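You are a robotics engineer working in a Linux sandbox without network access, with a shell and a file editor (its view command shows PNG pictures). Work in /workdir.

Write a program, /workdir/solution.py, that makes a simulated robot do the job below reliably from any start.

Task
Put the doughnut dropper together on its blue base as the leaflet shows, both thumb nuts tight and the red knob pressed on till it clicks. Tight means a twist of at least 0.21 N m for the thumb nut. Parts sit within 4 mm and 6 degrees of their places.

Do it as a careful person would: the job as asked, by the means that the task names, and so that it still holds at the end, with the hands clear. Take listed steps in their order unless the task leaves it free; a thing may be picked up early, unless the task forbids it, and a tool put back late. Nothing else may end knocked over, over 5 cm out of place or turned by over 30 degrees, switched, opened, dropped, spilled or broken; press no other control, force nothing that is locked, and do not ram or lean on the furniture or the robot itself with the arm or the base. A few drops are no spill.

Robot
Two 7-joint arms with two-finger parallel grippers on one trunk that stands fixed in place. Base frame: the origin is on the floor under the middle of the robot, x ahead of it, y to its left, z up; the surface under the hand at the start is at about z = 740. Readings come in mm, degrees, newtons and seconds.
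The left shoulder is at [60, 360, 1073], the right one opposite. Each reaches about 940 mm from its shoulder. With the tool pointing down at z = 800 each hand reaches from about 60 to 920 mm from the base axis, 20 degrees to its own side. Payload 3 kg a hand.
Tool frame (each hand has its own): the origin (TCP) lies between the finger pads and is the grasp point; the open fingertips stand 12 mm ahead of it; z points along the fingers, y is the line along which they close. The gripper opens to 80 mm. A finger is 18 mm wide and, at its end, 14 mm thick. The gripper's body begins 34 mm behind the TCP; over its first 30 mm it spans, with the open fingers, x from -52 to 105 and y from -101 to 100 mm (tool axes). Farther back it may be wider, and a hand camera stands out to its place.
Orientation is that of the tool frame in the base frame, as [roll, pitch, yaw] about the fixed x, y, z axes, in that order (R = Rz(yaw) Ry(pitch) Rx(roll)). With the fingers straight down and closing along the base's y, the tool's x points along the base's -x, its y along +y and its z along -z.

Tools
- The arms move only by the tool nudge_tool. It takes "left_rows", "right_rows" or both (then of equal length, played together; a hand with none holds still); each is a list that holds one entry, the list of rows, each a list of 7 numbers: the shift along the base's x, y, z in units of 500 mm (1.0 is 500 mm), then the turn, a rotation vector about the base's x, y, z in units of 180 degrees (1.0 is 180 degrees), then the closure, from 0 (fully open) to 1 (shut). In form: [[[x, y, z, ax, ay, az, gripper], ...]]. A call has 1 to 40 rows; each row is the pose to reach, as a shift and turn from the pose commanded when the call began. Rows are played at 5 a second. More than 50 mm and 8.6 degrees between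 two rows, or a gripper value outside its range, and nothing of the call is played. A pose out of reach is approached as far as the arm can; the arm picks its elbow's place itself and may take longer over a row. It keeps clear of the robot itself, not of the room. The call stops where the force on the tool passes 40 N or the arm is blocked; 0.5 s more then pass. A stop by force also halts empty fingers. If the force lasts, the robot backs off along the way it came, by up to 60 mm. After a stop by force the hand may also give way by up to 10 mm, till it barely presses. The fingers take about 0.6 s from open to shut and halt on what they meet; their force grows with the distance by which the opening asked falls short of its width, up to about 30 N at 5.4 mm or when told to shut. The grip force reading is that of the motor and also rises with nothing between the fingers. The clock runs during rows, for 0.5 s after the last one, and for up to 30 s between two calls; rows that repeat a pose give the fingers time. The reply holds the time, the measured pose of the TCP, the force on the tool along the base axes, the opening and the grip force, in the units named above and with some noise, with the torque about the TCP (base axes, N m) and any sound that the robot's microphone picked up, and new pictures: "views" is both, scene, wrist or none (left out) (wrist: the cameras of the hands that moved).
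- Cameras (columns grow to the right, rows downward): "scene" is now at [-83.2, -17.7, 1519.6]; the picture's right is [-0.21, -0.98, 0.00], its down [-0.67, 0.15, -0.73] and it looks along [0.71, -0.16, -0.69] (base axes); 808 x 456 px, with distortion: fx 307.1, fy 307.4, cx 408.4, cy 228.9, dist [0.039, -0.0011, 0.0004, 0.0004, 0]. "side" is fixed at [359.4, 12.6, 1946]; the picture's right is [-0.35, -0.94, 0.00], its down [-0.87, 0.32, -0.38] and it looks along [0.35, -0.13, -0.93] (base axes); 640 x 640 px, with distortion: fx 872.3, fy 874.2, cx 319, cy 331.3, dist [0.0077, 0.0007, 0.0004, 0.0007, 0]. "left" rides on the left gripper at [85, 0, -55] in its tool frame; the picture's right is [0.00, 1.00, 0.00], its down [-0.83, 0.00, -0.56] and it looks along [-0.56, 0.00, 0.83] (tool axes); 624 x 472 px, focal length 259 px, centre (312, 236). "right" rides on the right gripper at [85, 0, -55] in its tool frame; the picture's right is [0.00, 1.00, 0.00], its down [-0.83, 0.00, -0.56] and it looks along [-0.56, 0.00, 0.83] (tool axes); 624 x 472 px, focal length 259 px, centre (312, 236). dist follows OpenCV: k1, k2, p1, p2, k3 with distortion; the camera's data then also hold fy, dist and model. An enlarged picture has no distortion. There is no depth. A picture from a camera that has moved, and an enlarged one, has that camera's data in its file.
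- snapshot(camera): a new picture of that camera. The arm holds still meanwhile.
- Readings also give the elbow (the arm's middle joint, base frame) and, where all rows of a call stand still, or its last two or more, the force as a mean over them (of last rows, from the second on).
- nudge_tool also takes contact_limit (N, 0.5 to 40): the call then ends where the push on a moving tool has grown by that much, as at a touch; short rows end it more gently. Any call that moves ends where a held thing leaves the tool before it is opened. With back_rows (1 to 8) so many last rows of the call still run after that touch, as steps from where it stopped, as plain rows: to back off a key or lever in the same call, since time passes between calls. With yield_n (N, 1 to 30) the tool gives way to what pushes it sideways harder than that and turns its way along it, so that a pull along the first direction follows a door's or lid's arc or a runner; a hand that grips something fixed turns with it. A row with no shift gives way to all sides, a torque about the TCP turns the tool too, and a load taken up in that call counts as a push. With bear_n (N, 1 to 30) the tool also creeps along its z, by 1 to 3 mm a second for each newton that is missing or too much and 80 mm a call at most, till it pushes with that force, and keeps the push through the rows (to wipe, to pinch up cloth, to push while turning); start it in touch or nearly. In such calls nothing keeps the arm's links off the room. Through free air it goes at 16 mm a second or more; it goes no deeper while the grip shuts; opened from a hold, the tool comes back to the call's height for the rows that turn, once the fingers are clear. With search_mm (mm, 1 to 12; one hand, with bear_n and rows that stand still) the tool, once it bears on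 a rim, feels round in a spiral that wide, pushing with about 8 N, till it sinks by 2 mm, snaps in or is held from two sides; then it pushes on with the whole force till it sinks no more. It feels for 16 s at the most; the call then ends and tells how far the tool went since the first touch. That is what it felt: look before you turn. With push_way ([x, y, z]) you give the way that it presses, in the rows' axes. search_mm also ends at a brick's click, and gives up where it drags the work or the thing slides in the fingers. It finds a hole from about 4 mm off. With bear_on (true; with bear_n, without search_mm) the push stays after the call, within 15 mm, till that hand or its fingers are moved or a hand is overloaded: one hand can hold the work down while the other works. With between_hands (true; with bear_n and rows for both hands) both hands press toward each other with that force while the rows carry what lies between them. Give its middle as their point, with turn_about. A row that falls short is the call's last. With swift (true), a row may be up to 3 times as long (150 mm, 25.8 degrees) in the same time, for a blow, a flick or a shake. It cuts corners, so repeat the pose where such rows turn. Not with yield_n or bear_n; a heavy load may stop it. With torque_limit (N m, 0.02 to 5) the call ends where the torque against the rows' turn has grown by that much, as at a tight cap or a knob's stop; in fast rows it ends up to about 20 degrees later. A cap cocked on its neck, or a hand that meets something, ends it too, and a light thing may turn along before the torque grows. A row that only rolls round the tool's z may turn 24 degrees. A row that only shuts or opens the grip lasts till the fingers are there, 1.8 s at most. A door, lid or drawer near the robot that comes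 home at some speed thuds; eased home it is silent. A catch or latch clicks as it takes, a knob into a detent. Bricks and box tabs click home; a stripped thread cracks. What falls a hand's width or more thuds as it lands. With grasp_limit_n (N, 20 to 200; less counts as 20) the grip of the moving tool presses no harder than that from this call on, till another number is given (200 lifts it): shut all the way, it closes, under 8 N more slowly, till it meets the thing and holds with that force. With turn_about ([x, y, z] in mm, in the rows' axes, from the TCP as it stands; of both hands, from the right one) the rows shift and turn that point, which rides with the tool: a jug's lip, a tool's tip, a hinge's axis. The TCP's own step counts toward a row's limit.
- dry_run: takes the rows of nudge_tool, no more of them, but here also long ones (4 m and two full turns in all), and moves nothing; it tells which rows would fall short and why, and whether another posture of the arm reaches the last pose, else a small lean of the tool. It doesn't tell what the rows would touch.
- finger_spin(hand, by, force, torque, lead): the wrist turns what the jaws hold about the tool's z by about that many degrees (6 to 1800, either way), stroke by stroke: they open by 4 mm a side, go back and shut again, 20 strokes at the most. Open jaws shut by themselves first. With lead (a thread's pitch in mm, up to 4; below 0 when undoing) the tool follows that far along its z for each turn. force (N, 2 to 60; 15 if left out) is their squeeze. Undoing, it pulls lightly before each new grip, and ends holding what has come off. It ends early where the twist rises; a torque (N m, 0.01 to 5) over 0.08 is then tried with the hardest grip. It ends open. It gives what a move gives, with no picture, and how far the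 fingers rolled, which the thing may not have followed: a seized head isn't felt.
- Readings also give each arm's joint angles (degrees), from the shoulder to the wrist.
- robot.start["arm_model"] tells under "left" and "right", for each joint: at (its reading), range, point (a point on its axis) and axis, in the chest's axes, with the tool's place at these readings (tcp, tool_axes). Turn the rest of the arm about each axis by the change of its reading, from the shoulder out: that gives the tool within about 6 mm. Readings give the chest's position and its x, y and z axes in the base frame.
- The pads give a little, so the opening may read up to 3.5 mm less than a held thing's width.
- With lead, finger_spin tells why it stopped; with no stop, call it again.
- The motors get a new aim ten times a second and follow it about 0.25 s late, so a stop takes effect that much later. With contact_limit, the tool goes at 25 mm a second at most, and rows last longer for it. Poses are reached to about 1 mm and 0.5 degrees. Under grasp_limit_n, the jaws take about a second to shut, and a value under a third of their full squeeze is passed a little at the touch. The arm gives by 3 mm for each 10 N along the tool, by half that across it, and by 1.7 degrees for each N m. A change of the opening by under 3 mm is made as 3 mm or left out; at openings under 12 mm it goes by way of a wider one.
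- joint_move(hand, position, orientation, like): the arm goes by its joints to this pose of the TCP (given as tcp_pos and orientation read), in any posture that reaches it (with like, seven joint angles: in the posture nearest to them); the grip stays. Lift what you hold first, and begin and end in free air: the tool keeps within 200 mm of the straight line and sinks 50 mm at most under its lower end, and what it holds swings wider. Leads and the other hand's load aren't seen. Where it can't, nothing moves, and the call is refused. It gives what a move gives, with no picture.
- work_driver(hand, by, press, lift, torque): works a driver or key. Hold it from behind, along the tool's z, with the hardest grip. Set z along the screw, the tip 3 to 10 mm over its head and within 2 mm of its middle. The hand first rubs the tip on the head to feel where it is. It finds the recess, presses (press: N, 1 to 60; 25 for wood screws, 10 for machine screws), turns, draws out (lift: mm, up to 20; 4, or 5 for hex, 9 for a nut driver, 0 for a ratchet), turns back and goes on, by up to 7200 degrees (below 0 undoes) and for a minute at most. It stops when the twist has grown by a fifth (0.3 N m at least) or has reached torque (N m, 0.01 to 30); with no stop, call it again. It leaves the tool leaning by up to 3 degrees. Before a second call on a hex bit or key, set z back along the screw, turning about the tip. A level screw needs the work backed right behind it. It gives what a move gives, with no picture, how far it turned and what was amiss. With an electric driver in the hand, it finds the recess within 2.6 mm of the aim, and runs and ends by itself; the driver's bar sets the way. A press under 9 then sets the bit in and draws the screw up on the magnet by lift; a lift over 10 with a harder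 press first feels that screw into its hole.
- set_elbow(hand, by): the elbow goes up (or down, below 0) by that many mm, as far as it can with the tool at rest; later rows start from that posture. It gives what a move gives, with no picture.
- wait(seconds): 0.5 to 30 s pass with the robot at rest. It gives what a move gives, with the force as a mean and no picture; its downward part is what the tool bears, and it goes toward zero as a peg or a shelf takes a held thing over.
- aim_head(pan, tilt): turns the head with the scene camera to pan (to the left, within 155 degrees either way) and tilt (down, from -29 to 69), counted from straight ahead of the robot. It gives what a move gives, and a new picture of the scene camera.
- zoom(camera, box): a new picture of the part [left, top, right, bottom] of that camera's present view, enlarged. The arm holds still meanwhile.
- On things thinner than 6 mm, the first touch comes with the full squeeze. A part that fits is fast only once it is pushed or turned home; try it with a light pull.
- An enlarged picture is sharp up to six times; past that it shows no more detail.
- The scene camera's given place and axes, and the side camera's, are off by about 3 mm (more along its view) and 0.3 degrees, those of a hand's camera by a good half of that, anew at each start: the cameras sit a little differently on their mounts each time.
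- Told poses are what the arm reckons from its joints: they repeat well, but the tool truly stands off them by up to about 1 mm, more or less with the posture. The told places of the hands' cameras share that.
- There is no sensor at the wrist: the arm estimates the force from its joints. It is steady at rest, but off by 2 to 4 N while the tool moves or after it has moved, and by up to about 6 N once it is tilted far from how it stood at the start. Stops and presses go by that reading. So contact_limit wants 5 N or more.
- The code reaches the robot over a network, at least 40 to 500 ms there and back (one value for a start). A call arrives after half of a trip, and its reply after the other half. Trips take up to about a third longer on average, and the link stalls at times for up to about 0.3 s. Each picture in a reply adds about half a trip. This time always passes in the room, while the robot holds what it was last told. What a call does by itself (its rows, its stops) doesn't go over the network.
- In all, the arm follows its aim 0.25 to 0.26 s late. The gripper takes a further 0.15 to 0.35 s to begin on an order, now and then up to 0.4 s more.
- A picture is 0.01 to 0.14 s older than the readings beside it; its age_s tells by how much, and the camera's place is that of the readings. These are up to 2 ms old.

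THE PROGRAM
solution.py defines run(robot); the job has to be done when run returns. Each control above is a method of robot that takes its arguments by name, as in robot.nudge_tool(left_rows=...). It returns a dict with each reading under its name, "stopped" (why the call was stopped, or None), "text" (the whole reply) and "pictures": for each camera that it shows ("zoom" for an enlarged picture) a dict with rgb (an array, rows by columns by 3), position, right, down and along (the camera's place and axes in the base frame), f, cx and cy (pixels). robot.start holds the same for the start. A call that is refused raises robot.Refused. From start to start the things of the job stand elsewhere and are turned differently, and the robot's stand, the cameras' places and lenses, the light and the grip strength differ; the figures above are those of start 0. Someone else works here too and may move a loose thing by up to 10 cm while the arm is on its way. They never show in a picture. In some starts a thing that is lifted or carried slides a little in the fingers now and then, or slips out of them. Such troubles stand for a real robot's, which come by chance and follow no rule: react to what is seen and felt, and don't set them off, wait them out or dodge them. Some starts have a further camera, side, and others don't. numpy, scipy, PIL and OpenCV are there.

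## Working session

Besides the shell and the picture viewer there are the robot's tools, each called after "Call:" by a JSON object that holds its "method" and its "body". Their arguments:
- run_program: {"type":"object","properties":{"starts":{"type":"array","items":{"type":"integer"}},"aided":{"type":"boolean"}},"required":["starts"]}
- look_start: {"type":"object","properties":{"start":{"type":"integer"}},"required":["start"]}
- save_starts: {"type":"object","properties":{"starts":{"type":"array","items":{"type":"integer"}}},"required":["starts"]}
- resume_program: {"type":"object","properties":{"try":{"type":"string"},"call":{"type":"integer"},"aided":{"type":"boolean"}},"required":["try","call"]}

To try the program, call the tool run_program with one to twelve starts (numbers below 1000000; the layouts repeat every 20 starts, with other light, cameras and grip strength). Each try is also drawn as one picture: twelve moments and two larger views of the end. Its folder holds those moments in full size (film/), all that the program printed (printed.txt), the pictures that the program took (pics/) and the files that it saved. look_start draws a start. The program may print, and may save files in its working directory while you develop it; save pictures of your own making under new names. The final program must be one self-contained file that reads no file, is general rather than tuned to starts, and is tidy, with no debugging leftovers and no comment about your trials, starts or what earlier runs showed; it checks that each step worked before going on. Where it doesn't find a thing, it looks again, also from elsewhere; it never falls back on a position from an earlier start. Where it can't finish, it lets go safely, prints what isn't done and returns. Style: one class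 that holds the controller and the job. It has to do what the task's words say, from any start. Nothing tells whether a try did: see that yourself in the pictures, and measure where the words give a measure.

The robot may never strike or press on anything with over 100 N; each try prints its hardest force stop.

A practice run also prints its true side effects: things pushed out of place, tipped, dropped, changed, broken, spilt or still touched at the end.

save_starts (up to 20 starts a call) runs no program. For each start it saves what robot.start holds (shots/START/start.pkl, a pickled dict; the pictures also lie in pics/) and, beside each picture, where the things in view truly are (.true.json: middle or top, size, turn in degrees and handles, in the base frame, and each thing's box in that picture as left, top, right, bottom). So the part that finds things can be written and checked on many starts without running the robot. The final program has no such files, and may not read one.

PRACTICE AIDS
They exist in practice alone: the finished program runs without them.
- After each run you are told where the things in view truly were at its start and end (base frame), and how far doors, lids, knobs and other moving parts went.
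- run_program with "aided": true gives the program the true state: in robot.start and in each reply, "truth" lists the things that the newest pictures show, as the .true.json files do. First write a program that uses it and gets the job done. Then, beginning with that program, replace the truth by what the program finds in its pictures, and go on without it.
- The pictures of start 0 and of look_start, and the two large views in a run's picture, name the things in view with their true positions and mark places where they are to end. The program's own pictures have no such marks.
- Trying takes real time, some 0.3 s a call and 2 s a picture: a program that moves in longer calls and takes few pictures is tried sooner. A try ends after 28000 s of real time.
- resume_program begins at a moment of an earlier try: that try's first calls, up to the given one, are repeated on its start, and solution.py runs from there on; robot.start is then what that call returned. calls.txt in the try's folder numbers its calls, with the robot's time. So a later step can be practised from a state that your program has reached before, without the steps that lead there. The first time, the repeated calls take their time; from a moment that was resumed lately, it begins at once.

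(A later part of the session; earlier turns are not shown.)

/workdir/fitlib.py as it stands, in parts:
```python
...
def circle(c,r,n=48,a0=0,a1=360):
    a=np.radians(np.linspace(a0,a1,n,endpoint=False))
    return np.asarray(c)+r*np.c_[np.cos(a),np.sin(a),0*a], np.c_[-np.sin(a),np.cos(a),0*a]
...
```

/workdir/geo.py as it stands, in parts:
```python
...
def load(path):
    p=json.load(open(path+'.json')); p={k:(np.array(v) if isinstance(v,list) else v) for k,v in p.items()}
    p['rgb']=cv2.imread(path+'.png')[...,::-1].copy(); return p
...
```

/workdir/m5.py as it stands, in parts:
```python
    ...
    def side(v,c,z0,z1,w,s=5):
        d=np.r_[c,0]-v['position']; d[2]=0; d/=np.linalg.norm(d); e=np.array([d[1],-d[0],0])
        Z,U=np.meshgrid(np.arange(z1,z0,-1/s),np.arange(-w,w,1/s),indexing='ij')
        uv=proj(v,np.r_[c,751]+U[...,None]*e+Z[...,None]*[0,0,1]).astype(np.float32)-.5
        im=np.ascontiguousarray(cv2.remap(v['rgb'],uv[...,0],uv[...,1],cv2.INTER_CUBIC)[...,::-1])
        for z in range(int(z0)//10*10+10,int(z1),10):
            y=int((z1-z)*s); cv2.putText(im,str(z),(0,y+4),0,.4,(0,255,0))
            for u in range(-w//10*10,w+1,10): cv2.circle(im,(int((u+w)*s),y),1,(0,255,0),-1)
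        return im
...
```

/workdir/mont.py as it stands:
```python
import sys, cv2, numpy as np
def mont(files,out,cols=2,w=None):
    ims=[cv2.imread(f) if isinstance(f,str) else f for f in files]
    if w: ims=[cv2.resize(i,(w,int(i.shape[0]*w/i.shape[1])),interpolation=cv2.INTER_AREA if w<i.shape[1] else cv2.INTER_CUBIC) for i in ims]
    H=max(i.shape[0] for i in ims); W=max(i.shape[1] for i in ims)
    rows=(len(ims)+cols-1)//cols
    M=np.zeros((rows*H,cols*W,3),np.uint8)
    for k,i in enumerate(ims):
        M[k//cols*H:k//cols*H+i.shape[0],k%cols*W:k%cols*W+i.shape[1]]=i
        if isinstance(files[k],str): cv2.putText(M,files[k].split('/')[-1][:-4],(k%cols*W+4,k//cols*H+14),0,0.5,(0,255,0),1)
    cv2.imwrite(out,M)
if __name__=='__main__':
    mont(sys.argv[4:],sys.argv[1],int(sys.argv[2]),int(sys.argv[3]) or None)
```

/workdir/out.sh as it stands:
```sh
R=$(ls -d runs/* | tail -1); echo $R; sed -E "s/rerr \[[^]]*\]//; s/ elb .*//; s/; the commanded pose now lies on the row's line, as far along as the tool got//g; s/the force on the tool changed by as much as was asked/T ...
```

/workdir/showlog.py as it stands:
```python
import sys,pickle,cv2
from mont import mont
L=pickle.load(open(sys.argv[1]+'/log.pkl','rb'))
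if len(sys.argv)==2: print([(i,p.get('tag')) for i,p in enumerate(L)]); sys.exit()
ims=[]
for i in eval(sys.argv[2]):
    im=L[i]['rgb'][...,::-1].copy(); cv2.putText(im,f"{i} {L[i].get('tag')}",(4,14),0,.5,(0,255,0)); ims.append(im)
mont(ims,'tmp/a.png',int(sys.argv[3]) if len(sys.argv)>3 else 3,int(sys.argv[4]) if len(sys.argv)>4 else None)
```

Call:
{"method": "resume_program", "body": {"try": "runs/012_start0", "call": 147, "aided": true}}

```text
start 0: the program ran to its end; ended at 464 s after 42 calls; force stops 0; side effects: none; picture: runs/013_start0/film.png
truly, at the start (base frame, mm): dropper base middle [746.0, -130.0, 807.0], turned -89.0 degrees; drip pan middle [693.0, 160.0, 764.0], turned -89.0 degrees; bridge plate middle [691.0, -385.0, 770.0], turned -89.0 degrees; forming sleeve middle [783.0, -299.0, 774.0], turned -89.0 degrees; batter hopper middle [818.0, 126.0, 795.0], turned -89.0 degrees; dropper plunger middle [810.0, -454.0, 839.0], turned 1.0 degrees; spacer tube middle [734.0, 25.0, 787.0], turned -89.0 degrees; spacer tube middle [794.0, 26.0, 787.0], turned -89.0 degrees; plunger knob middle [784.0, -379.0, 766.0], turned -179.0 degrees; thumb nut middle [669.0, 69.0, 760.0], turned -179.0 degrees; thumb nut middle [670.0, 9.0, 760.0], turned -179.0 degrees
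truly, at the end (base frame, mm): dropper base middle [746.0, -130.0, 807.0], turned -90.0 degrees; drip pan middle [745.0, -130.0, 779.0], turned -138.0 degrees; bridge plate middle [747.0, -130.0, 841.0], turned -90.0 degrees; forming sleeve middle [746.0, -130.0, 834.0], turned -139.0 degrees; batter hopper middle [746.0, -130.0, 887.0], turned -91.0 degrees; dropper plunger middle [746.0, -130.0, 898.0], turned 90.0 degrees; spacer tube middle [747.0, -211.0, 802.0], turned -134.0 degrees; spacer tube middle [746.0, -51.0, 802.0], turned -120.0 degrees; plunger knob middle [783.0, -379.0, 766.0], turned -172.0 degrees; thumb nut middle [669.0, 70.0, 760.0], turned -179.0 degrees; thumb nut middle [747.0, -210.0, 853.0], turned 163.0 degrees
```

```bash
cd /workdir && bash out.sh; python showlog.py runs/013_start0 "[0,1,2,4,5,6]" 3 520
```

```text
runs/013_start0
plunger knob down t 428.6 right pos [ 785.9 -379.   785.4] err [0. 0. 0.]  F [1.5, 0.6, 1.0] T [-0.16, -0.13, -0.18] open 50.0 1.2 stop stopped in row 3 (right hand): TOUCH
     ["stopped in row 3 (right hand): TOUCH"]
grip t 431.4 right pos [ 787.1 -379.3  796.4] err [ 1.2 -0.3 11. ]  F [-3.7, -0.7, 19.7] T [0.01, -0.14, -0.21] open 0.0 20.8 stop None
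   truth [([783.0, -379.0, 766.0], -172.0, 0, [752.0, 780.0])]
knob touch t 441.1 right pos [ 745.4 -130.8  997.2] err [0. 0. 0.]  F [-0.7, -1.4, 1.0] T [0.08, -0.21, -0.22] open 0.0 20.8 stop stopped in row 9 (right hand): TOUCH
     ["stopped in row 9 (right hand): TOUCH"]
   truth [([783.0, -379.0, 766.0], -172.0, 0, [752.0, 780.0])]
knob push t 442.8 right pos [ 745.9 -130.5  997.2] err [0. 0. 0.]  F [-0.4, -1.2, 0.8] T [0.06, 0.01, -0.06] open 0.0 20.3 stop stopped in row 5 (right hand): TOUCH
     ["stopped in row 5 (right hand): TOUCH"]
   truth [([783.0, -379.0, 766.0], -172.0, 0, [752.0, 780.0])]
   truth [([746.0, -130.0, 898.0], 90.0, 0, [810.0, 985.0])]
knob push t 445.0 right pos [ 745.7 -130.3  997.3] err [0. 0. 0.]  F [0.0, -1.3, 0.0] T [-0.14, -0.02, 0.01] open 0.0 20.4 stop stopped in row 7 (right hand): TOUCH
     ["stopped in row 7 (right hand): TOUCH"]
   truth [([783.0, -379.0, 766.0], -172.0, 0, [752.0, 780.0])]
   truth [([746.0, -130.0, 898.0], 90.0, 0, [810.0, 985.0])]
knob push t 447.5 right pos [ 745.8 -130.   997.2] err [0. 0. 0.]  F [0.4, -1.3, 2.1] T [0.02, -0.07, -0.03] open 0.0 20.2 stop stopped in row 8 (right hand): TOUCH
     ["stopped in row 8 (right hand): TOUCH"]
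   truth [([783.0, -379.0, 766.0], -172.0, 0, [752.0, 780.0])]
   truth [([746.0, -130.0, 898.0], 90.0, 0, [810.0, 985.0])]
knob push t 450.2 right pos [ 745.1 -130.8  997.3] err [0. 0. 0.]  F [-0.1, -1.3, 3.3] T [-0.01, -0.08, -0.26] open 0.0 20.5 stop stopped in row 9 (right hand): TOUCH
     ["stopped in row 9 (right hand): TOUCH"]
   truth [([783.0, -379.0, 766.0], -172.0, 0, [752.0, 780.0])]
   truth [([746.0, -130.0, 898.0], 90.0, 0, [810.0, 985.0])]
knob push t 453.4 right pos [ 746.6 -131.1  997.1] err [0. 0. 0.]  F [-0.3, -1.3, 3.7] T [0.07, -0.12, -0.07] open 0.0 20.7 stop stopped in row 12 (right hand): TOUCH
     ["stopped in row 12 (right hand): TOUCH"]
   truth [([783.0, -379.0, 766.0], -172.0, 0, [752.0, 780.0])]
   truth [([746.0, -130.0, 898.0], 90.0, 0, [810.0, 985.0])]
   truth [([783.0, -379.0, 766.0], -172.0, 0, [752.0, 780.0])]
   truth [([746.0, -130.0, 898.0], 90.0, 0, [810.0, 985.0])]
(455, 808, 3)
{'stopped': None, 'text': 'right hand would fall short: row 1 (row 1: the arm is stretched; short by 207.0 mm and 0.0 degrees; no clear posture reaches the last pose from here)', 'right hand would fall short': 'row 1 (row 1: the arm is stretched; short by 207.0 mm and 0.0 degrees; no clear posture reaches the last pose from here)', 'truth': [{'name': 'dropper base', 'centre': [746.0, -130.0, 807.0], 'size': [210.0, 1
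{'stopped': None, 'text': 'every row is in reach', 'every row is in reach': '', 'truth': [{'name': 'dropper base', 'centre': [746.0, -130.0, 807.0], 'size': [210.0, 110.0, 111.0], 'yaw': -90.0, 'tilt': 0, 'foot_top_z': [752.0, 863.0]}, {'name': 'drip pan', 'centre': [745.0, -130.0, 779.0], 'size': [86.0, 86.0, 24.0], 'yaw': -138.0, 'tilt': 0, 'foot_top_z': [767.0, 791.0]}, {'name': 'bridge plate', 'centre': [747.0, -
```

View /workdir/tmp/a.png

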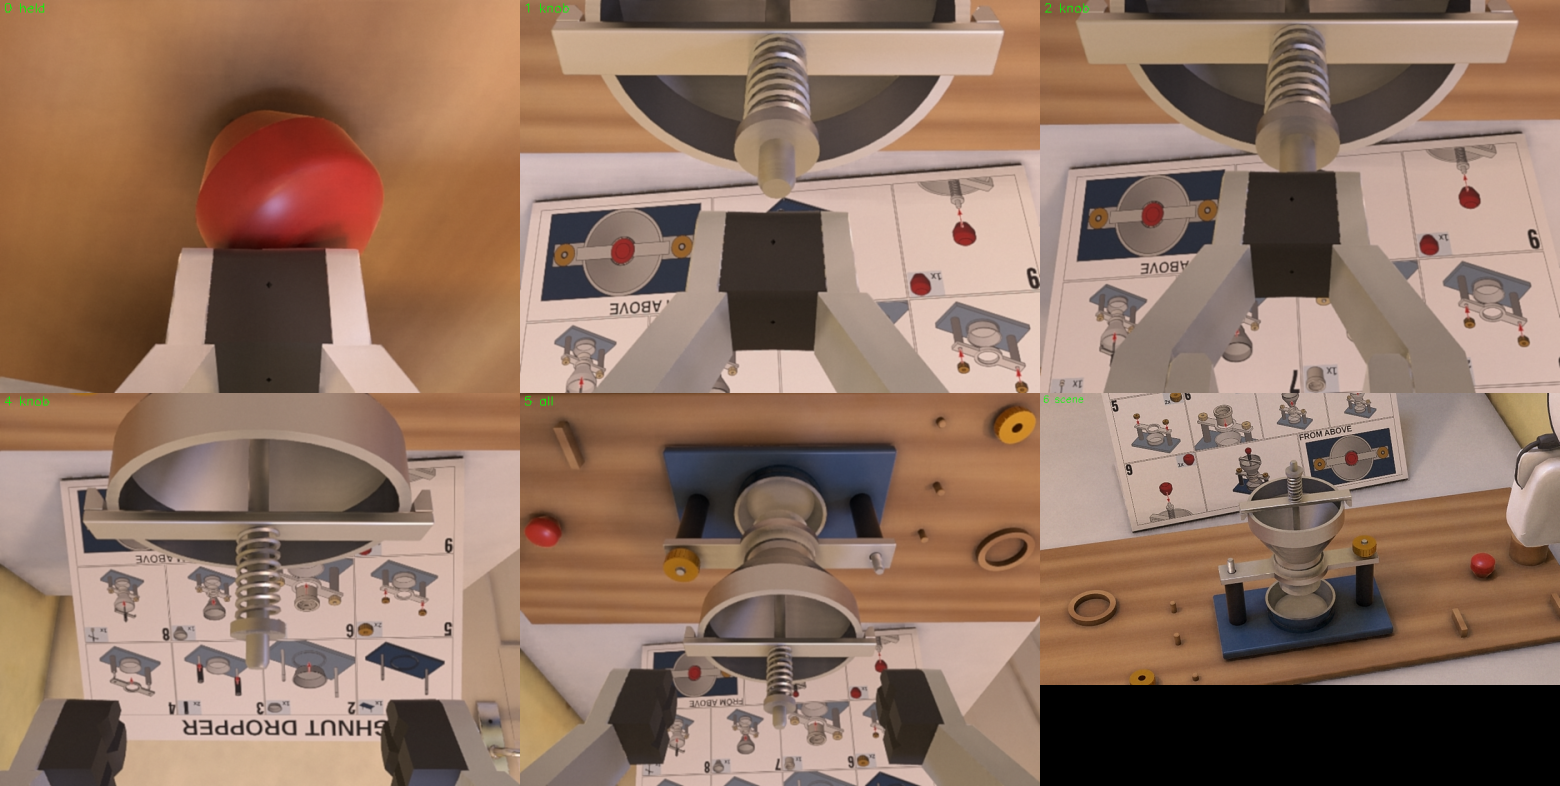

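```bash
cd /workdir && sed -i 's/d.move(h,g+up\*25); d.move(h,g,step=10,contact_limit=8); d.show(h,n+. down.)/d.move(h,g+up*25); d.show(h,"pre"); d.move(h,hold=2); d.show(h,"rest"); d.move(h,g,step=10,contact_limit=8); d.show(h,n+" down")/' solution.py && sed -i '/dry_run/d' solution.py && grep -c rest solution.py
```

```text
1
```

Call:
{"method": "resume_program", "body": {"try": "runs/012_start0", "call": 147, "aided": true}}

```text
start 0: the program ran to its end; ended at 464 s after 41 calls; force stops 0; side effects: none; picture: runs/014_start0/film.png
truly, at the start (base frame, mm): dropper base middle [746.0, -130.0, 807.0], turned -89.0 degrees; drip pan middle [693.0, 160.0, 764.0], turned -89.0 degrees; bridge plate middle [691.0, -385.0, 770.0], turned -89.0 degrees; forming sleeve middle [783.0, -299.0, 774.0], turned -89.0 degrees; batter hopper middle [818.0, 126.0, 795.0], turned -89.0 degrees; dropper plunger middle [810.0, -454.0, 839.0], turned 1.0 degrees; spacer tube middle [734.0, 25.0, 787.0], turned -89.0 degrees; spacer tube middle [794.0, 26.0, 787.0], turned -89.0 degrees; plunger knob middle [784.0, -379.0, 766.0], turned -179.0 degrees; thumb nut middle [669.0, 69.0, 760.0], turned -179.0 degrees; thumb nut middle [670.0, 9.0, 760.0], turned -179.0 degrees
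truly, at the end (base frame, mm): dropper base middle [746.0, -130.0, 807.0], turned -90.0 degrees; drip pan middle [745.0, -130.0, 779.0], turned -138.0 degrees; bridge plate middle [747.0, -130.0, 841.0], turned -90.0 degrees; forming sleeve middle [746.0, -130.0, 834.0], turned -138.0 degrees; batter hopper middle [746.0, -130.0, 887.0], turned -91.0 degrees; dropper plunger middle [746.0, -130.0, 898.0], turned 90.0 degrees; spacer tube middle [747.0, -211.0, 802.0], turned -134.0 degrees; spacer tube middle [746.0, -51.0, 802.0], turned -120.0 degrees; plunger knob middle [746.0, -130.0, 989.0], turned -103.0 degrees; thumb nut middle [669.0, 70.0, 760.0], turned -179.0 degrees; thumb nut middle [747.0, -210.0, 853.0], turned 163.0 degrees
```

```bash
cd /workdir && bash out.sh; python showlog.py runs/014_start0 "[0,1,2,4,5,6]" 3 520
```

```text
runs/014_start0
pre t 427.1 right pos [ 785. -379.  797.] err [0.5 0.  1. ]  F [-0.6, -1.4, 0.2] T [-0.11, -0.04, -0.16] open 49.7 0.0 stop None
rest t 428.3 right pos [ 784.9 -378.9  795.7] err [ 0.4  0.1 -0.3]  F [-0.8, -1.6, -0.1] T [0.07, -0.2, -0.08] open 49.7 0.1 stop None
plunger knob down t 429.9 right pos [ 785.6 -379.   770.8] err [ 1.1  0.  -0.2]  F [-0.4, -2.2, 0.1] T [0.19, 0.11, -0.14] open 49.7 0.0 stop None
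grip t 431.9 right pos [ 785.2 -379.4  771. ] err [ 0.7 -0.4  0. ]  F [-1.0, -2.8, 0.4] T [0.11, 0.02, -0.05] open 30.8 30.1 stop None
   truth [([785.0, -378.0, 1036.0], -173.0, 1, [1022.0, 1051.0])]
knob touch t 442.1 right pos [ 746.4 -130.5  994.5] err [0. 0. 0.]  F [-1.0, -2.0, 0.9] T [0.21, -0.08, -0.17] open 30.8 29.5 stop stopped in row 11 (right hand): TOUCH
     ["stopped in row 11 (right hand): TOUCH"]
   truth [([745.0, -131.0, 990.0], -103.0, 1, [976.0, 1004.0])]
knob push t 443.9 right pos [ 746.7 -130.3  994.5] err [0. 0. 0.]  F [-1.0, -1.6, 1.6] T [-0.14, 0.0, -0.1] open 30.8 30.5 stop stopped in row 5 (right hand): TOUCH
     ["stopped in row 5 (right hand): TOUCH"]
   truth [([746.0, -130.0, 990.0], -103.0, 1, [976.0, 1004.0])]
   truth [([746.0, -130.0, 898.0], 90.0, 0, [810.0, 985.0])]
knob push t 446.2 right pos [ 746.7 -130.4  993. ] err [0. 0. 0.]  F [-0.4, -2.5, 0.7] T [0.12, 0.05, -0.08] open 30.8 30.5 stop stopped in row 7 (right hand): TOUCH
     ['heard: snap', "stopped in row 7 (right hand): TOUCH"]
   truth [([746.0, -130.0, 989.0], -103.0, 0, [975.0, 1003.0])]
   truth [([746.0, -130.0, 898.0], 90.0, 0, [810.0, 986.0])]
knob push t 448.8 right pos [ 747.8 -130.6  993.3] err [0. 0. 0.]  F [0.3, -2.4, 0.7] T [0.05, -0.08, -0.09] open 30.8 29.7 stop stopped in row 9 (right hand): TOUCH
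     ["stopped in row 9 (right hand): TOUCH"]
   truth [([747.0, -131.0, 989.0], -103.0, 1, [975.0, 1003.0])]
   truth [([746.0, -131.0, 898.0], 90.0, 1, [810.0, 986.0])]
knob push t 451.7 right pos [ 747.8 -130.5  992.5] err [0. 0. 0.]  F [-0.5, -2.1, 1.4] T [-0.17, 0.04, -0.08] open 30.6 30.3 stop stopped in row 11 (right hand): TOUCH
     ["stopped in row 11 (right hand): TOUCH"]
   truth [([747.0, -131.0, 989.0], -103.0, 1, [975.0, 1003.0])]
   truth [([746.0, -130.0, 898.0], 90.0, 1, [810.0, 986.0])]
knob push t 455.0 right pos [ 748.1 -130.3  992.4] err [0. 0. 0.]  F [0.0, -2.2, 1.9] T [0.01, -0.02, -0.06] open 30.6 29.8 stop stopped in row 12 (right hand): TOUCH
     ["stopped in row 12 (right hand): TOUCH"]
   truth [([747.0, -130.0, 989.0], -103.0, 1, [975.0, 1003.0])]
   truth [([746.0, -130.0, 898.0], 90.0, 0, [810.0, 986.0])]
   truth [([746.0, -130.0, 989.0], -103.0, 0, [975.0, 1003.0])]
   truth [([746.0, -130.0, 898.0], 90.0, 0, [810.0, 985.0])]
(455, 808, 3)
```

View /workdir/tmp/a.png

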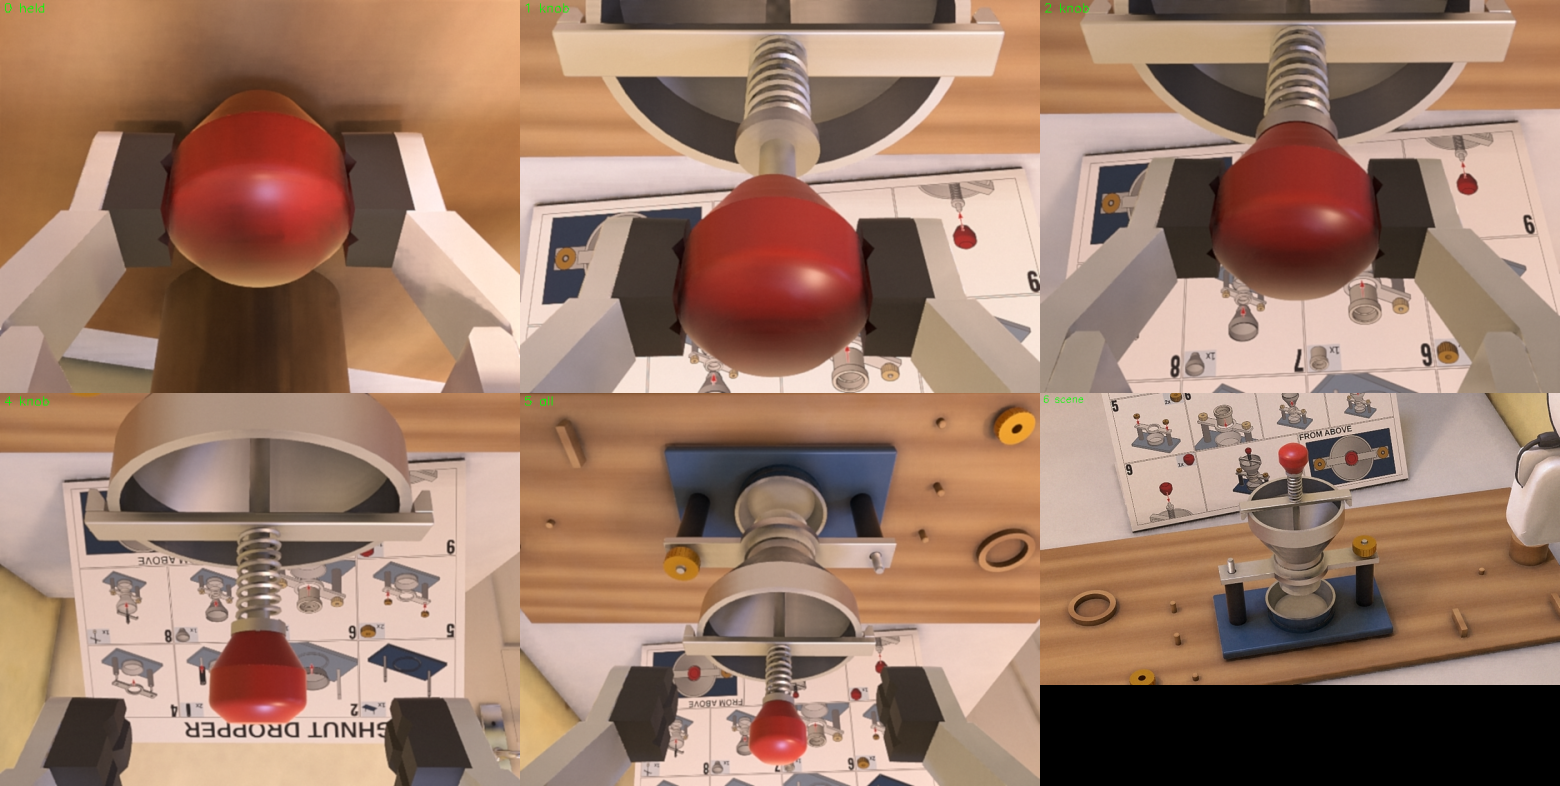

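```bash
cd /workdir
df -h /workdir | tail -1; ls runs/014_start0/pics | head -5; mkdir -p src
cat > src/a_geometry.py <<'E'
"""Puts the doughnut dropper together on its blue base, as the leaflet shows.

Every part has a small solid model. Its outline is matched against the pictures, first by a search
and then by a fit, on the board as well as between the fingers. Grips and paths are chosen against
a height map of what has been seen. Lengths are in mm, angles in degrees, poses are 4 x 4 matrices.
"""
from types import SimpleNamespace as Record

import cv2
import numpy as np
from scipy.spatial.transform import Rotation


# ---------------------------------------------------------------------------------------- poses

def shift(x=0.0, y=0.0, z=0.0):
    pose = np.eye(4)
    pose[:3, 3] = x, y, z
    return pose


def turn(x=0.0, y=0.0, z=0.0):
    """The turn by a rotation vector."""
    pose = np.eye(4)
    pose[:3, :3] = Rotation.from_rotvec([x, y, z], degrees=True).as_matrix()
    return pose


def turned(pose, vector, pivot):
    """The pose after a turn by a rotation vector about a point."""
    return shift(*pivot) @ turn(*vector) @ shift(*-np.asarray(pivot)) @ pose


def turn_between(start, end):
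    return Rotation.from_matrix(end[:3, :3] @ start[:3, :3].T).as_rotvec(degrees=True)


def carry(pose, points):
    """Points of a frame in the frame's parent; pose may also be a stack of poses."""
    points = np.asarray(points, float)
    if points.ndim == 1:
        return pose[..., :3, :3] @ points + pose[..., :3, 3]
    return points @ np.swapaxes(pose[..., :3, :3], -1, -2) + pose[..., None, :3, 3]


def length(vector):
    return np.linalg.norm(vector, axis=-1)


def tilt(pose):
    return np.degrees(np.arccos(np.clip(pose[..., 2, 2], -1, 1)))


def spaced(start, end, gap):
    """Evenly spread points between two ends."""
    start, end = np.asarray(start, float), np.asarray(end, float)
    count = max(1, int(round(length(end - start) / gap)))
    return start + (end - start) * (np.arange(count)[:, None] + 0.5) / count


def lattice(*axes):
    return np.stack(np.meshgrid(*axes, indexing="ij"), -1).reshape(-1, len(axes))


def spread(span, step):
    """Steps from -span to span that include zero."""
    count = int(span / step + 1e-6)
    return np.arange(-count, count + 1) * float(step)


def some(points, count):
    return points[np.random.default_rng(0).permutation(len(points))[:count]]


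# --------------------------------------------------------------------------------------- solids
# A solid has depth(points), positive inside it; edges(eye, gap), the points and directions of the
# lines that it may show to an eye; and skin(gap), points all over its surface.

def lathe(profile, y=0.0):
    """A turned solid. The profile lists its (radius, height) corners anticlockwise."""
    corners = np.array(profile, float)
    sides = np.roll(corners, -1, 0) - corners
    normals = sides[:, ::-1] * [1, -1] / length(sides)[:, None]
    axis = np.array([0, y, 0.0])
    cell, low = 0.2, np.array([0, corners[:, 1].min() - 3])
    columns, rows = ((corners.max(0) + 3 - low) / cell).astype(int)
    mask = np.zeros((rows, columns), np.uint8)
    cv2.fillPoly(mask, [np.round((corners - low) / cell).astype(np.int32)], 1)
    table = cell * (cv2.distanceTransform(mask, cv2.DIST_L2, 3) - cv2.distanceTransform(1 - mask, cv2.DIST_L2, 3))

    def ring(radius, height, angles):
        return axis + np.stack(np.broadcast_arrays(radius * np.cos(angles), radius * np.sin(angles), height), -1)

    def around(radius, gap):
        return np.linspace(0, 2 * np.pi, max(12, int(2 * np.pi * radius / gap)), endpoint=False)

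    def depth(points):
        column = np.hypot(points[..., 0], points[..., 1] - y) / cell + 0.5
        row = (points[..., 2] - low[1]) / cell + 0.5
        return table[np.clip(row, 0, rows - 1).astype(int), np.minimum(column, columns - 1).astype(int)]

    def edges(eye, gap):
        eye = eye - axis
        distance, bearing = np.hypot(*eye[:2]) + 1e-6, np.arctan2(eye[1], eye[0])
        lines = []
        for corner, side, normal, before in zip(corners, sides, normals, np.roll(normals, 1, 0)):
            if corner[0] > 0:
                angles = around(corner[0], gap)
                sight = np.c_[distance * np.cos(angles - bearing), np.full(len(angles), eye[2])] - corner
                facing = (sight @ normal > 0).astype(int) + (sight @ before > 0)
                angles = angles[(facing == 1) | ((facing == 2) & (normal @ before < 0.7))]
                lines.append((ring(*corner, angles), ring(1, 0, angles + np.pi / 2) - axis))
            if normal[0] > 0.1:
                cosine = (normal @ corner - normal[1] * eye[2]) / (normal[0] * distance)
                if abs(cosine) < 1:
                    along = spaced(corner, corner + side, gap)
                    for angle in bearing + np.arccos(cosine) * np.array([-1, 1]):
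                        way = (ring(*side, angle) - axis) / length(side)
                        lines.append((ring(*along.T, angle), np.tile(way, (len(along), 1))))
        return lines

    def skin(gap):
        places = np.vstack([corners] + [spaced(c, c + s, gap) for c, s in zip(corners, sides)])
        return np.vstack([ring(r, z, around(r, gap)) for r, z in places if r > 0])

    return Record(depth=depth, edges=edges, skin=skin)


def block(xs, ys, zs):
    """A box between these limits."""
    low, high = np.sort(np.array([xs, ys, zs], float)).T
    middle, half = (low + high) / 2, (high - low) / 2

    def depth(points):
        return (half - abs(points - middle)).min(-1)

    def edges(eye, gap):
        lines = []
        for way in np.eye(3):
            for signs in lattice([-1, 1], [-1, 1]):
                signs = np.insert(signs, way.argmax(), 0)
                if (signs * (eye - middle) > half).any():
                    points = spaced(middle + half * (signs - way), middle + half * (signs + way), gap)
                    lines.append((points, np.tile(way, (len(points), 1))))
        return lines

    def skin(gap):
        points = lattice(*[np.linspace(a, b, int(np.ceil((b - a) / gap)) + 1) for a, b in zip(low, high)])
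        return points[depth(points) < 1e-6]

    return Record(depth=depth, edges=edges, skin=skin)


def model(*solids, gap=1.5, **traits):
    """Solids joined into one shape, with its middle and the radius of the ball that holds it."""
    skin = np.vstack([solid.skin(gap) for solid in solids])
    middle = (skin.min(0) + skin.max(0)) / 2
    return Record(solids=solids, skin=skin, middle=middle, radius=length(skin - middle).max(), **traits)


def tube(outer, inner, low, high):
    return lathe([(inner, low), (outer, low), (outer, high), (inner, high)])
E
cat > src/b_kit.py <<'E'


# ------------------------------------------------------------------------------------------ kit
# A part's frame has its origin in the middle of the foot and z up; long parts lie along y.

BOARD = model(block((-160, 160), (-360, 360), (-12, 0)), gap=6, colour="wood", round=False)
BASE = model(block((-55, 55), (-105, 105), (0, 15)), tube(43, 38.5, 15, 23),
             *[lathe([(0, 15), (4, 15), (4, 109), (3, 111), (0, 111)], y) for y in (-80, 80)],
             colour="blue", round=False)
PAN = model(lathe([(0, 0), (36, 0), (43, 24), (40, 24), (33.5, 3), (0, 3)]), colour="pale", round=True)
SPACER = model(tube(11, 4.5, 0, 70), colour="black", round=True)
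BRIDGE = model(tube(35, 25.5, 0, 8), *[block((-14, 14), (s * 28, s * 95), (0, 8)) for s in (-1, 1)],
               colour="pale", round=False)
NUT = model(tube(14, 4.3, 0, 16), colour="gold", round=True)
SLEEVE = model(lathe([(18.5, 0), (24.7, 0), (24.7, 32), (29.5, 32), (29.5, 43.5), (23, 43.5), (22, 41), (22, 30),
                      (18.5, 27)]), colour="pale", round=True)
HOPPER = model(lathe([(18.5, 0), (21, 0), (21, 11), (27, 11), (27, 19), (55, 62), (55, 87), (51, 87), (51, 62),
                      (18.5, 13)]), colour="pale", round=True)
PLUNGER = model(lathe([(0, 0), (17.5, 0), (17.5, 8), (4, 8), (4, 20), (17.5, 20), (17.5, 28), (4, 28), (4, 124), (0, 124)]),
                lathe([(0, 124), (7, 124), (7, 160), (9, 160), (9, 164), (3.7, 164), (3.7, 175), (0, 175)]),
                block((-8, 8), (-63, 63), (120, 124)), *[block((-8, 8), (s * 57, s * 63), (108, 120)) for s in (-1, 1)],
                colour="pale", round=False)
KNOB = model(lathe([(0, 12), (4, 12), (4, 0), (9, 0), (16, 12), (16, 22), (9, 28), (0, 28)]), colour="red", round=True)
E
cat > src/c_vision.py <<'E'


# --------------------------------------------------------------------------------------- vision
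# A thing is a record of a shape and a pose. A view is a picture with its camera's pose (x right,
# y down, z along the view) and the things, such as fingers, that moved with the camera.

def make_view(picture, camera, blockers=()):
    rgb = picture["rgb"].astype(np.float32)
    tone = cv2.GaussianBlur(np.sqrt(255 * rgb), (0, 0), 0.8)
    across, down = (cv2.Sobel(tone, cv2.CV_32F, *order) / 8 for order in ((1, 0), (0, 1)))
    tensor = [(a * b).sum(2) for a, b in ((across, across), (across, down), (down, down))]
    grain = max(0.6, float(np.sqrt(np.median(tensor[0] + tensor[2]))))
    return Record(rgb=rgb, tone=tone, tensor=tensor, grain=grain, camera=camera, blockers=list(blockers), maps={},
                  f=picture["f"], centre=np.array([picture["cx"], picture["cy"]]), size=np.array(rgb.shape[1::-1]))


def in_camera(view, points):
    return (points - view.camera[:3, 3]) @ view.camera[:3, :3]


def project(view, points):
    local = in_camera(view, points)
    return view.f * local[..., :2] / np.maximum(local[..., 2:], 1) + view.centre


def pixel_size(view, point):
    return max(in_camera(view, point)[2], 30) / view.f


def sample(image, pixels):
    return cv2.remap(image, (pixels - 0.5).astype(np.float32), None, cv2.INTER_LINEAR, borderMode=cv2.BORDER_REPLICATE)


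def middle_of(thing):
    return carry(thing.pose, thing.shape.middle)


def hidden(points, eye, things):
    """Which of the points the things hide from the eye."""
    result = np.zeros(len(points), bool)
    ranges = length(eye - points)
    rays = (eye - points) / ranges[:, None]
    for thing in things:
        offset = middle_of(thing) - points
        nearest = (offset * rays).sum(1)
        chord = np.sqrt(np.maximum(thing.shape.radius ** 2 - length(offset) ** 2 + nearest ** 2, 0))
        start, end = np.maximum(nearest - chord, 0.8), np.minimum(nearest + chord, ranges)
        index = np.flatnonzero((end > start) & ~result)
        if len(index):
            steps = np.linspace(start[index], end[index], int(min(thing.shape.radius, 110) * 1.2), axis=1)
            inverse = np.linalg.inv(thing.pose)
            probes = carry(inverse, points[index])[:, None] + steps[..., None] * (rays[index] @ inverse[:3, :3].T)[:, None]
            for solid in thing.shape.solids:
                result[index] |= (solid.depth(probes) > 0.3).any(1)
    return result


def outline(thing, view, others=(), count=300, margin=0):
    """Points, in the thing's frame, of the edges that the view should show, and their directions."""
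    eye = view.camera[:3, 3]
    pixel = pixel_size(view, middle_of(thing))
    gap = max(1.5 * pixel, 25 * min(thing.shape.radius, 300 * pixel) / count)
    points, ways = [], []
    for solid in thing.shape.solids:
        lines = solid.edges(carry(np.linalg.inv(thing.pose), eye), gap)
        line, way = (np.vstack(column) for column in zip(*lines))
        free = np.ones(len(line), bool)
        for other in thing.shape.solids:
            if other is not solid:
                free &= other.depth(line) < -0.4
        points.append(line[free])
        ways.append(way[free])
    points, ways = np.vstack(points), np.vstack(ways)
    pixels = project(view, carry(thing.pose, points))
    keep = ((pixels > 4 - margin) & (pixels < view.size - 4 + margin)).all(1)
    points, ways = points[keep], ways[keep]
    keep = ~hidden(carry(thing.pose, points), eye, [thing, *others])
    return points[keep], ways[keep]


def image_normals(view, points, ways):
    tangents = project(view, points + 0.1 * ways) - project(view, points)
    return tangents[:, ::-1] * [-1, 1] / (length(tangents)[:, None] + 1e-9)


def edge_maps(view, slack):
    """For eight directions, one map under the other: is there a sharp edge within slack pixels?"""
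    slack = int(np.clip(round(slack), 0, 12))
    if slack not in view.maps:
        xx, xy, yy = view.tensor
        strength = [np.sqrt(np.maximum(xx * np.cos(a) ** 2 + xy * np.sin(2 * a) + yy * np.sin(a) ** 2, 0))
                    for a in np.arange(8, dtype=np.float32) * np.float32(np.pi / 8)]
        disc = cv2.getStructuringElement(cv2.MORPH_ELLIPSE, (2 * slack + 1,) * 2)
        maps = []
        for k in range(8):
            edge = np.maximum(strength[k] - 1.5 * strength[k - 4] - view.grain, 0) / (strength[k] + 3 * view.grain)
            edge = cv2.GaussianBlur(cv2.dilate(edge, disc), (0, 0), 0.3 + slack / 3)
            maps.append(edge - 0.6 * cv2.blur(edge, (8 * slack + 15,) * 2))
        view.maps[slack] = np.vstack(maps).astype(np.float32)
    return view.maps[slack]


def match(thing, view, shifts, step, others=()):
    """How well the thing's outline lies on edges after each of the shifts, which are step apart."""
    pixel = pixel_size(view, middle_of(thing))
    points, ways = outline(thing, view, others, count=150, margin=abs(shifts).max() / pixel)
    if len(points) < 12:
        return np.zeros(len(shifts))
    points = carry(thing.pose, points)
    normals = image_normals(view, points, ways @ thing.pose[:3, :3].T)
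    layer = np.round(np.arctan2(normals[:, 1], normals[:, 0]) * 8 / np.pi) % 8
    local = in_camera(view, points).astype(np.float32) + (shifts @ view.camera[:3, :3]).astype(np.float32)[:, None]
    pixels = local[..., :2] * (view.f / np.maximum(local[..., 2:], 1)) + view.centre.astype(np.float32)
    inside = ((pixels > 1) & (pixels < view.size - 1)).all(2)
    pixels[..., 1] += layer * view.size[1]
    found = sample(edge_maps(view, 0.5 * step / pixel), pixels) * inside
    return found.sum(1) / np.maximum(inside.sum(1), 0.6 * inside.sum(1).max() + 1)


def edge_offsets(view, pixels, normals, reach):
    """How far along its normal the edge near each pixel lies, and how clear it is, from 0 to 1."""
    steps = spread(reach + 1.5, 0.5)
    line = pixels[:, None] + normals[:, None] * steps[:, None]
    sideways = normals[:, None, ::-1] * [-1.5, 1.5]
    profile = sum(sample(view.tone, line + k * sideways) for k in (-1, 0, 1)) / 3
    slope = length(profile[:, 2:] - profile[:, :-2])
    before, here, after = slope[:, :-2], slope[:, 1:-1], slope[:, 2:]
    clarity = np.clip((here / view.grain - 1.5) / 3, 0, 1) * (here >= before) * (here >= after)
    steps = steps[2:-2]
    best = np.arange(len(pixels)), np.argmax(clarity * np.sqrt(here) * np.exp(-1.5 * (steps / reach) ** 2), 1)
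    bend = np.minimum(before[best] - 2 * here[best] + after[best], -1e-6)
    return steps[best[1]] + np.clip(0.25 * (before[best] - after[best]) / bend, -0.5, 0.5), clarity[best]


def fit(thing, views, others, freedom, reach=1.5, axes=np.eye(3), pivot=None):
    """Moves the thing's outline onto the edges of the views.

    freedom tells how far it may plausibly shift along the axes and turn about them at the pivot.
    Returns the pose and the share of the outline that lies on an edge then."""
    pivot = middle_of(thing) if pivot is None else pivot
    change, pose, support = np.zeros(6), thing.pose, 0.0
    for share in (1, 0.6, 0.35, 0.2, 0):
        seen, hits = [], []
        for view in views:
            points, ways = outline(Record(shape=thing.shape, pose=pose), view, [*others, *view.blockers])
            if len(points) >= 12:
                world = carry(pose, points)
                pixels, normals = project(view, world), image_normals(view, world, ways @ pose[:3, :3].T)
                pixel = pixel_size(view, world.mean(0))
                near = max(1.2, 0.3 / pixel)
                span = max(1.5 * near, share * reach / pixel)
                offsets, clarity = edge_offsets(view, pixels, normals, span)
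                seen.append((view, points, pixels + normals * offsets[:, None], normals, clarity, span / 3))
                hits.append(clarity * (abs(offsets) < near))
        if not seen:
            return thing.pose, 0.0
        support = float(np.concatenate(hits).mean())
        for _ in range(4 if share else 0):
            matrix = np.diag(1 / np.maximum(freedom, 1e-3) ** 2)
            pull = -matrix @ change
            for view, points, targets, normals, clarity, scale in seen:
                world = carry(pose, points)
                local = in_camera(view, world)
                misses = ((targets - project(view, world)) * normals).sum(1)
                slopes = np.c_[normals, -(normals * local[:, :2]).sum(1) / local[:, 2]] * view.f / local[:, 2:]
                slopes = slopes @ view.camera[:3, :3].T
                rows = np.c_[slopes @ axes, np.radians(np.cross(world - pivot, slopes)) @ axes]
                weights = clarity / (scale ** 2 + misses ** 2) / 10
                matrix = matrix + rows.T @ (rows * weights[:, None])
                pull = pull + rows.T @ (weights * misses)
            change = change + np.linalg.solve(matrix, pull)
            pose = shift(*axes @ change[:3]) @ turned(thing.pose, axes @ change[3:], pivot)
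    return pose, support
E
cat > build.sh <<'E'
cd /workdir; cat src/*.py > prog.py
E
bash build.sh
cat > vt.py <<'E'
import prog, pickle, numpy as np, cv2, time
from prog import *
from mont import mont
np.set_printoptions(precision=2,suppress=True,linewidth=160)
def cam(p):
    T=np.eye(4); T[:3,:3]=np.array([p['right'],p['down'],p['along']]).T; T[:3,3]=p['position']; return T
def drawn(view,things,others=(),col=(0,255,0),text=None):
    im=np.ascontiguousarray(view.rgb[...,::-1].astype(np.uint8))
    for t in things:
        P,_=outline(t,view,[o for o in list(others)+list(view.blockers) if o is not t])
        for u in project(view,carry(t.pose,P)): cv2.circle(im,tuple(np.round((u-.5)*16).astype(int)),13,col,-1,cv2.LINE_AA,4)
    if text: cv2.putText(im,text,(4,14),0,.5,(0,255,255))
    return im
E
cat > t1.py <<'E'
from vt import *
L=pickle.load(open('runs/005_start0/log.pkl','rb')); L4=pickle.load(open('runs/004_start0/log.pkl','rb')); L11=pickle.load(open('runs/011_start0/log.pkl','rb')); L14=pickle.load(open('runs/014_start0/log.pkl','rb'))
ims=[]
for Ls,i,sh,p,yaw in [(L,0,BASE,(746,-130),1),(L,13,BRIDGE,(691,-385,766),1),(L,15,SLEEVE,(783,-299),0),(L,17,KNOB,(784,-379),0),(L,18,PLUNGER,(810,-454),91),(L4,16,PAN,(693,160),0),(L4,18,HOPPER,(818,126),0),(L4,21,HOPPER,(818,126),0),(L4,20,SPACER,(734,25),0)]:
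    t0=time.time()
    v=make_view(Ls[i],cam(Ls[i])); th=Record(shape=sh,pose=shift(*(list(p)+[752])[:3])@turn(z=yaw))
    S=lattice(spread(12,1),spread(12,1),[0]); s=match(th,v,S,1); k=s.argmax(); t1=time.time()
    th.pose=shift(*S[k])@th.pose
    th.pose,sup=fit(th,[v],[],[5,5,2,0,0,0 if sh.round else 3]); print(i,S[k],s[k].round(2),np.median(s).round(2),th.pose[:3,3],round(sup,2),round(v.grain,2),round(t1-t0,2),round(time.time()-t1,2))
    ims.append(drawn(v,[th]))
mont(ims,'tmp/a.png',3,560)
E
python t1.py
```

```text
/dev/vda        252G  1.9G   80G   3% /
184_zoom.json
184_zoom.png
186_scene.json
186_scene.png
189_zoom.json
0 [1. 0. 0.] 0.29 0.05 [ 746.7  -130.18  750.81] 0.73 1.24 0.12 0.03
13 [1. 0. 0.] 0.5 0.06 [ 692.03 -385.34  766.76] 0.93 1.16 0.04 0.02
15 [ 2. -1.  0.] 0.46 0.06 [ 784.27 -299.88  753.1 ] 0.66 0.76 0.05 0.01
17 [ 0. -1.  0.] 0.45 0.03 [ 783.9  -379.49  752.66] 0.96 0.65 0.05 0.01
18 [ 0. -1.  0.] 0.33 0.04 [ 810.04 -455.03  752.35] 0.7 0.87 0.05 0.05
16 [0. 1. 0.] 0.48 0.04 [692.29 161.07 752.34] 0.82 1.39 0.05 0.01
18 [0. 1. 0.] 0.43 0.03 [817.99 127.37 752.24] 0.86 1.61 0.04 0.01
21 [0. 2. 0.] 0.33 0.05 [817.83 127.73 752.07] 0.62 1.55 0.04 0.01
20 [0. 2. 0.] 0.43 0.02 [735.02  26.72 751.17] 0.75 1.7 0.04 0.01
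```

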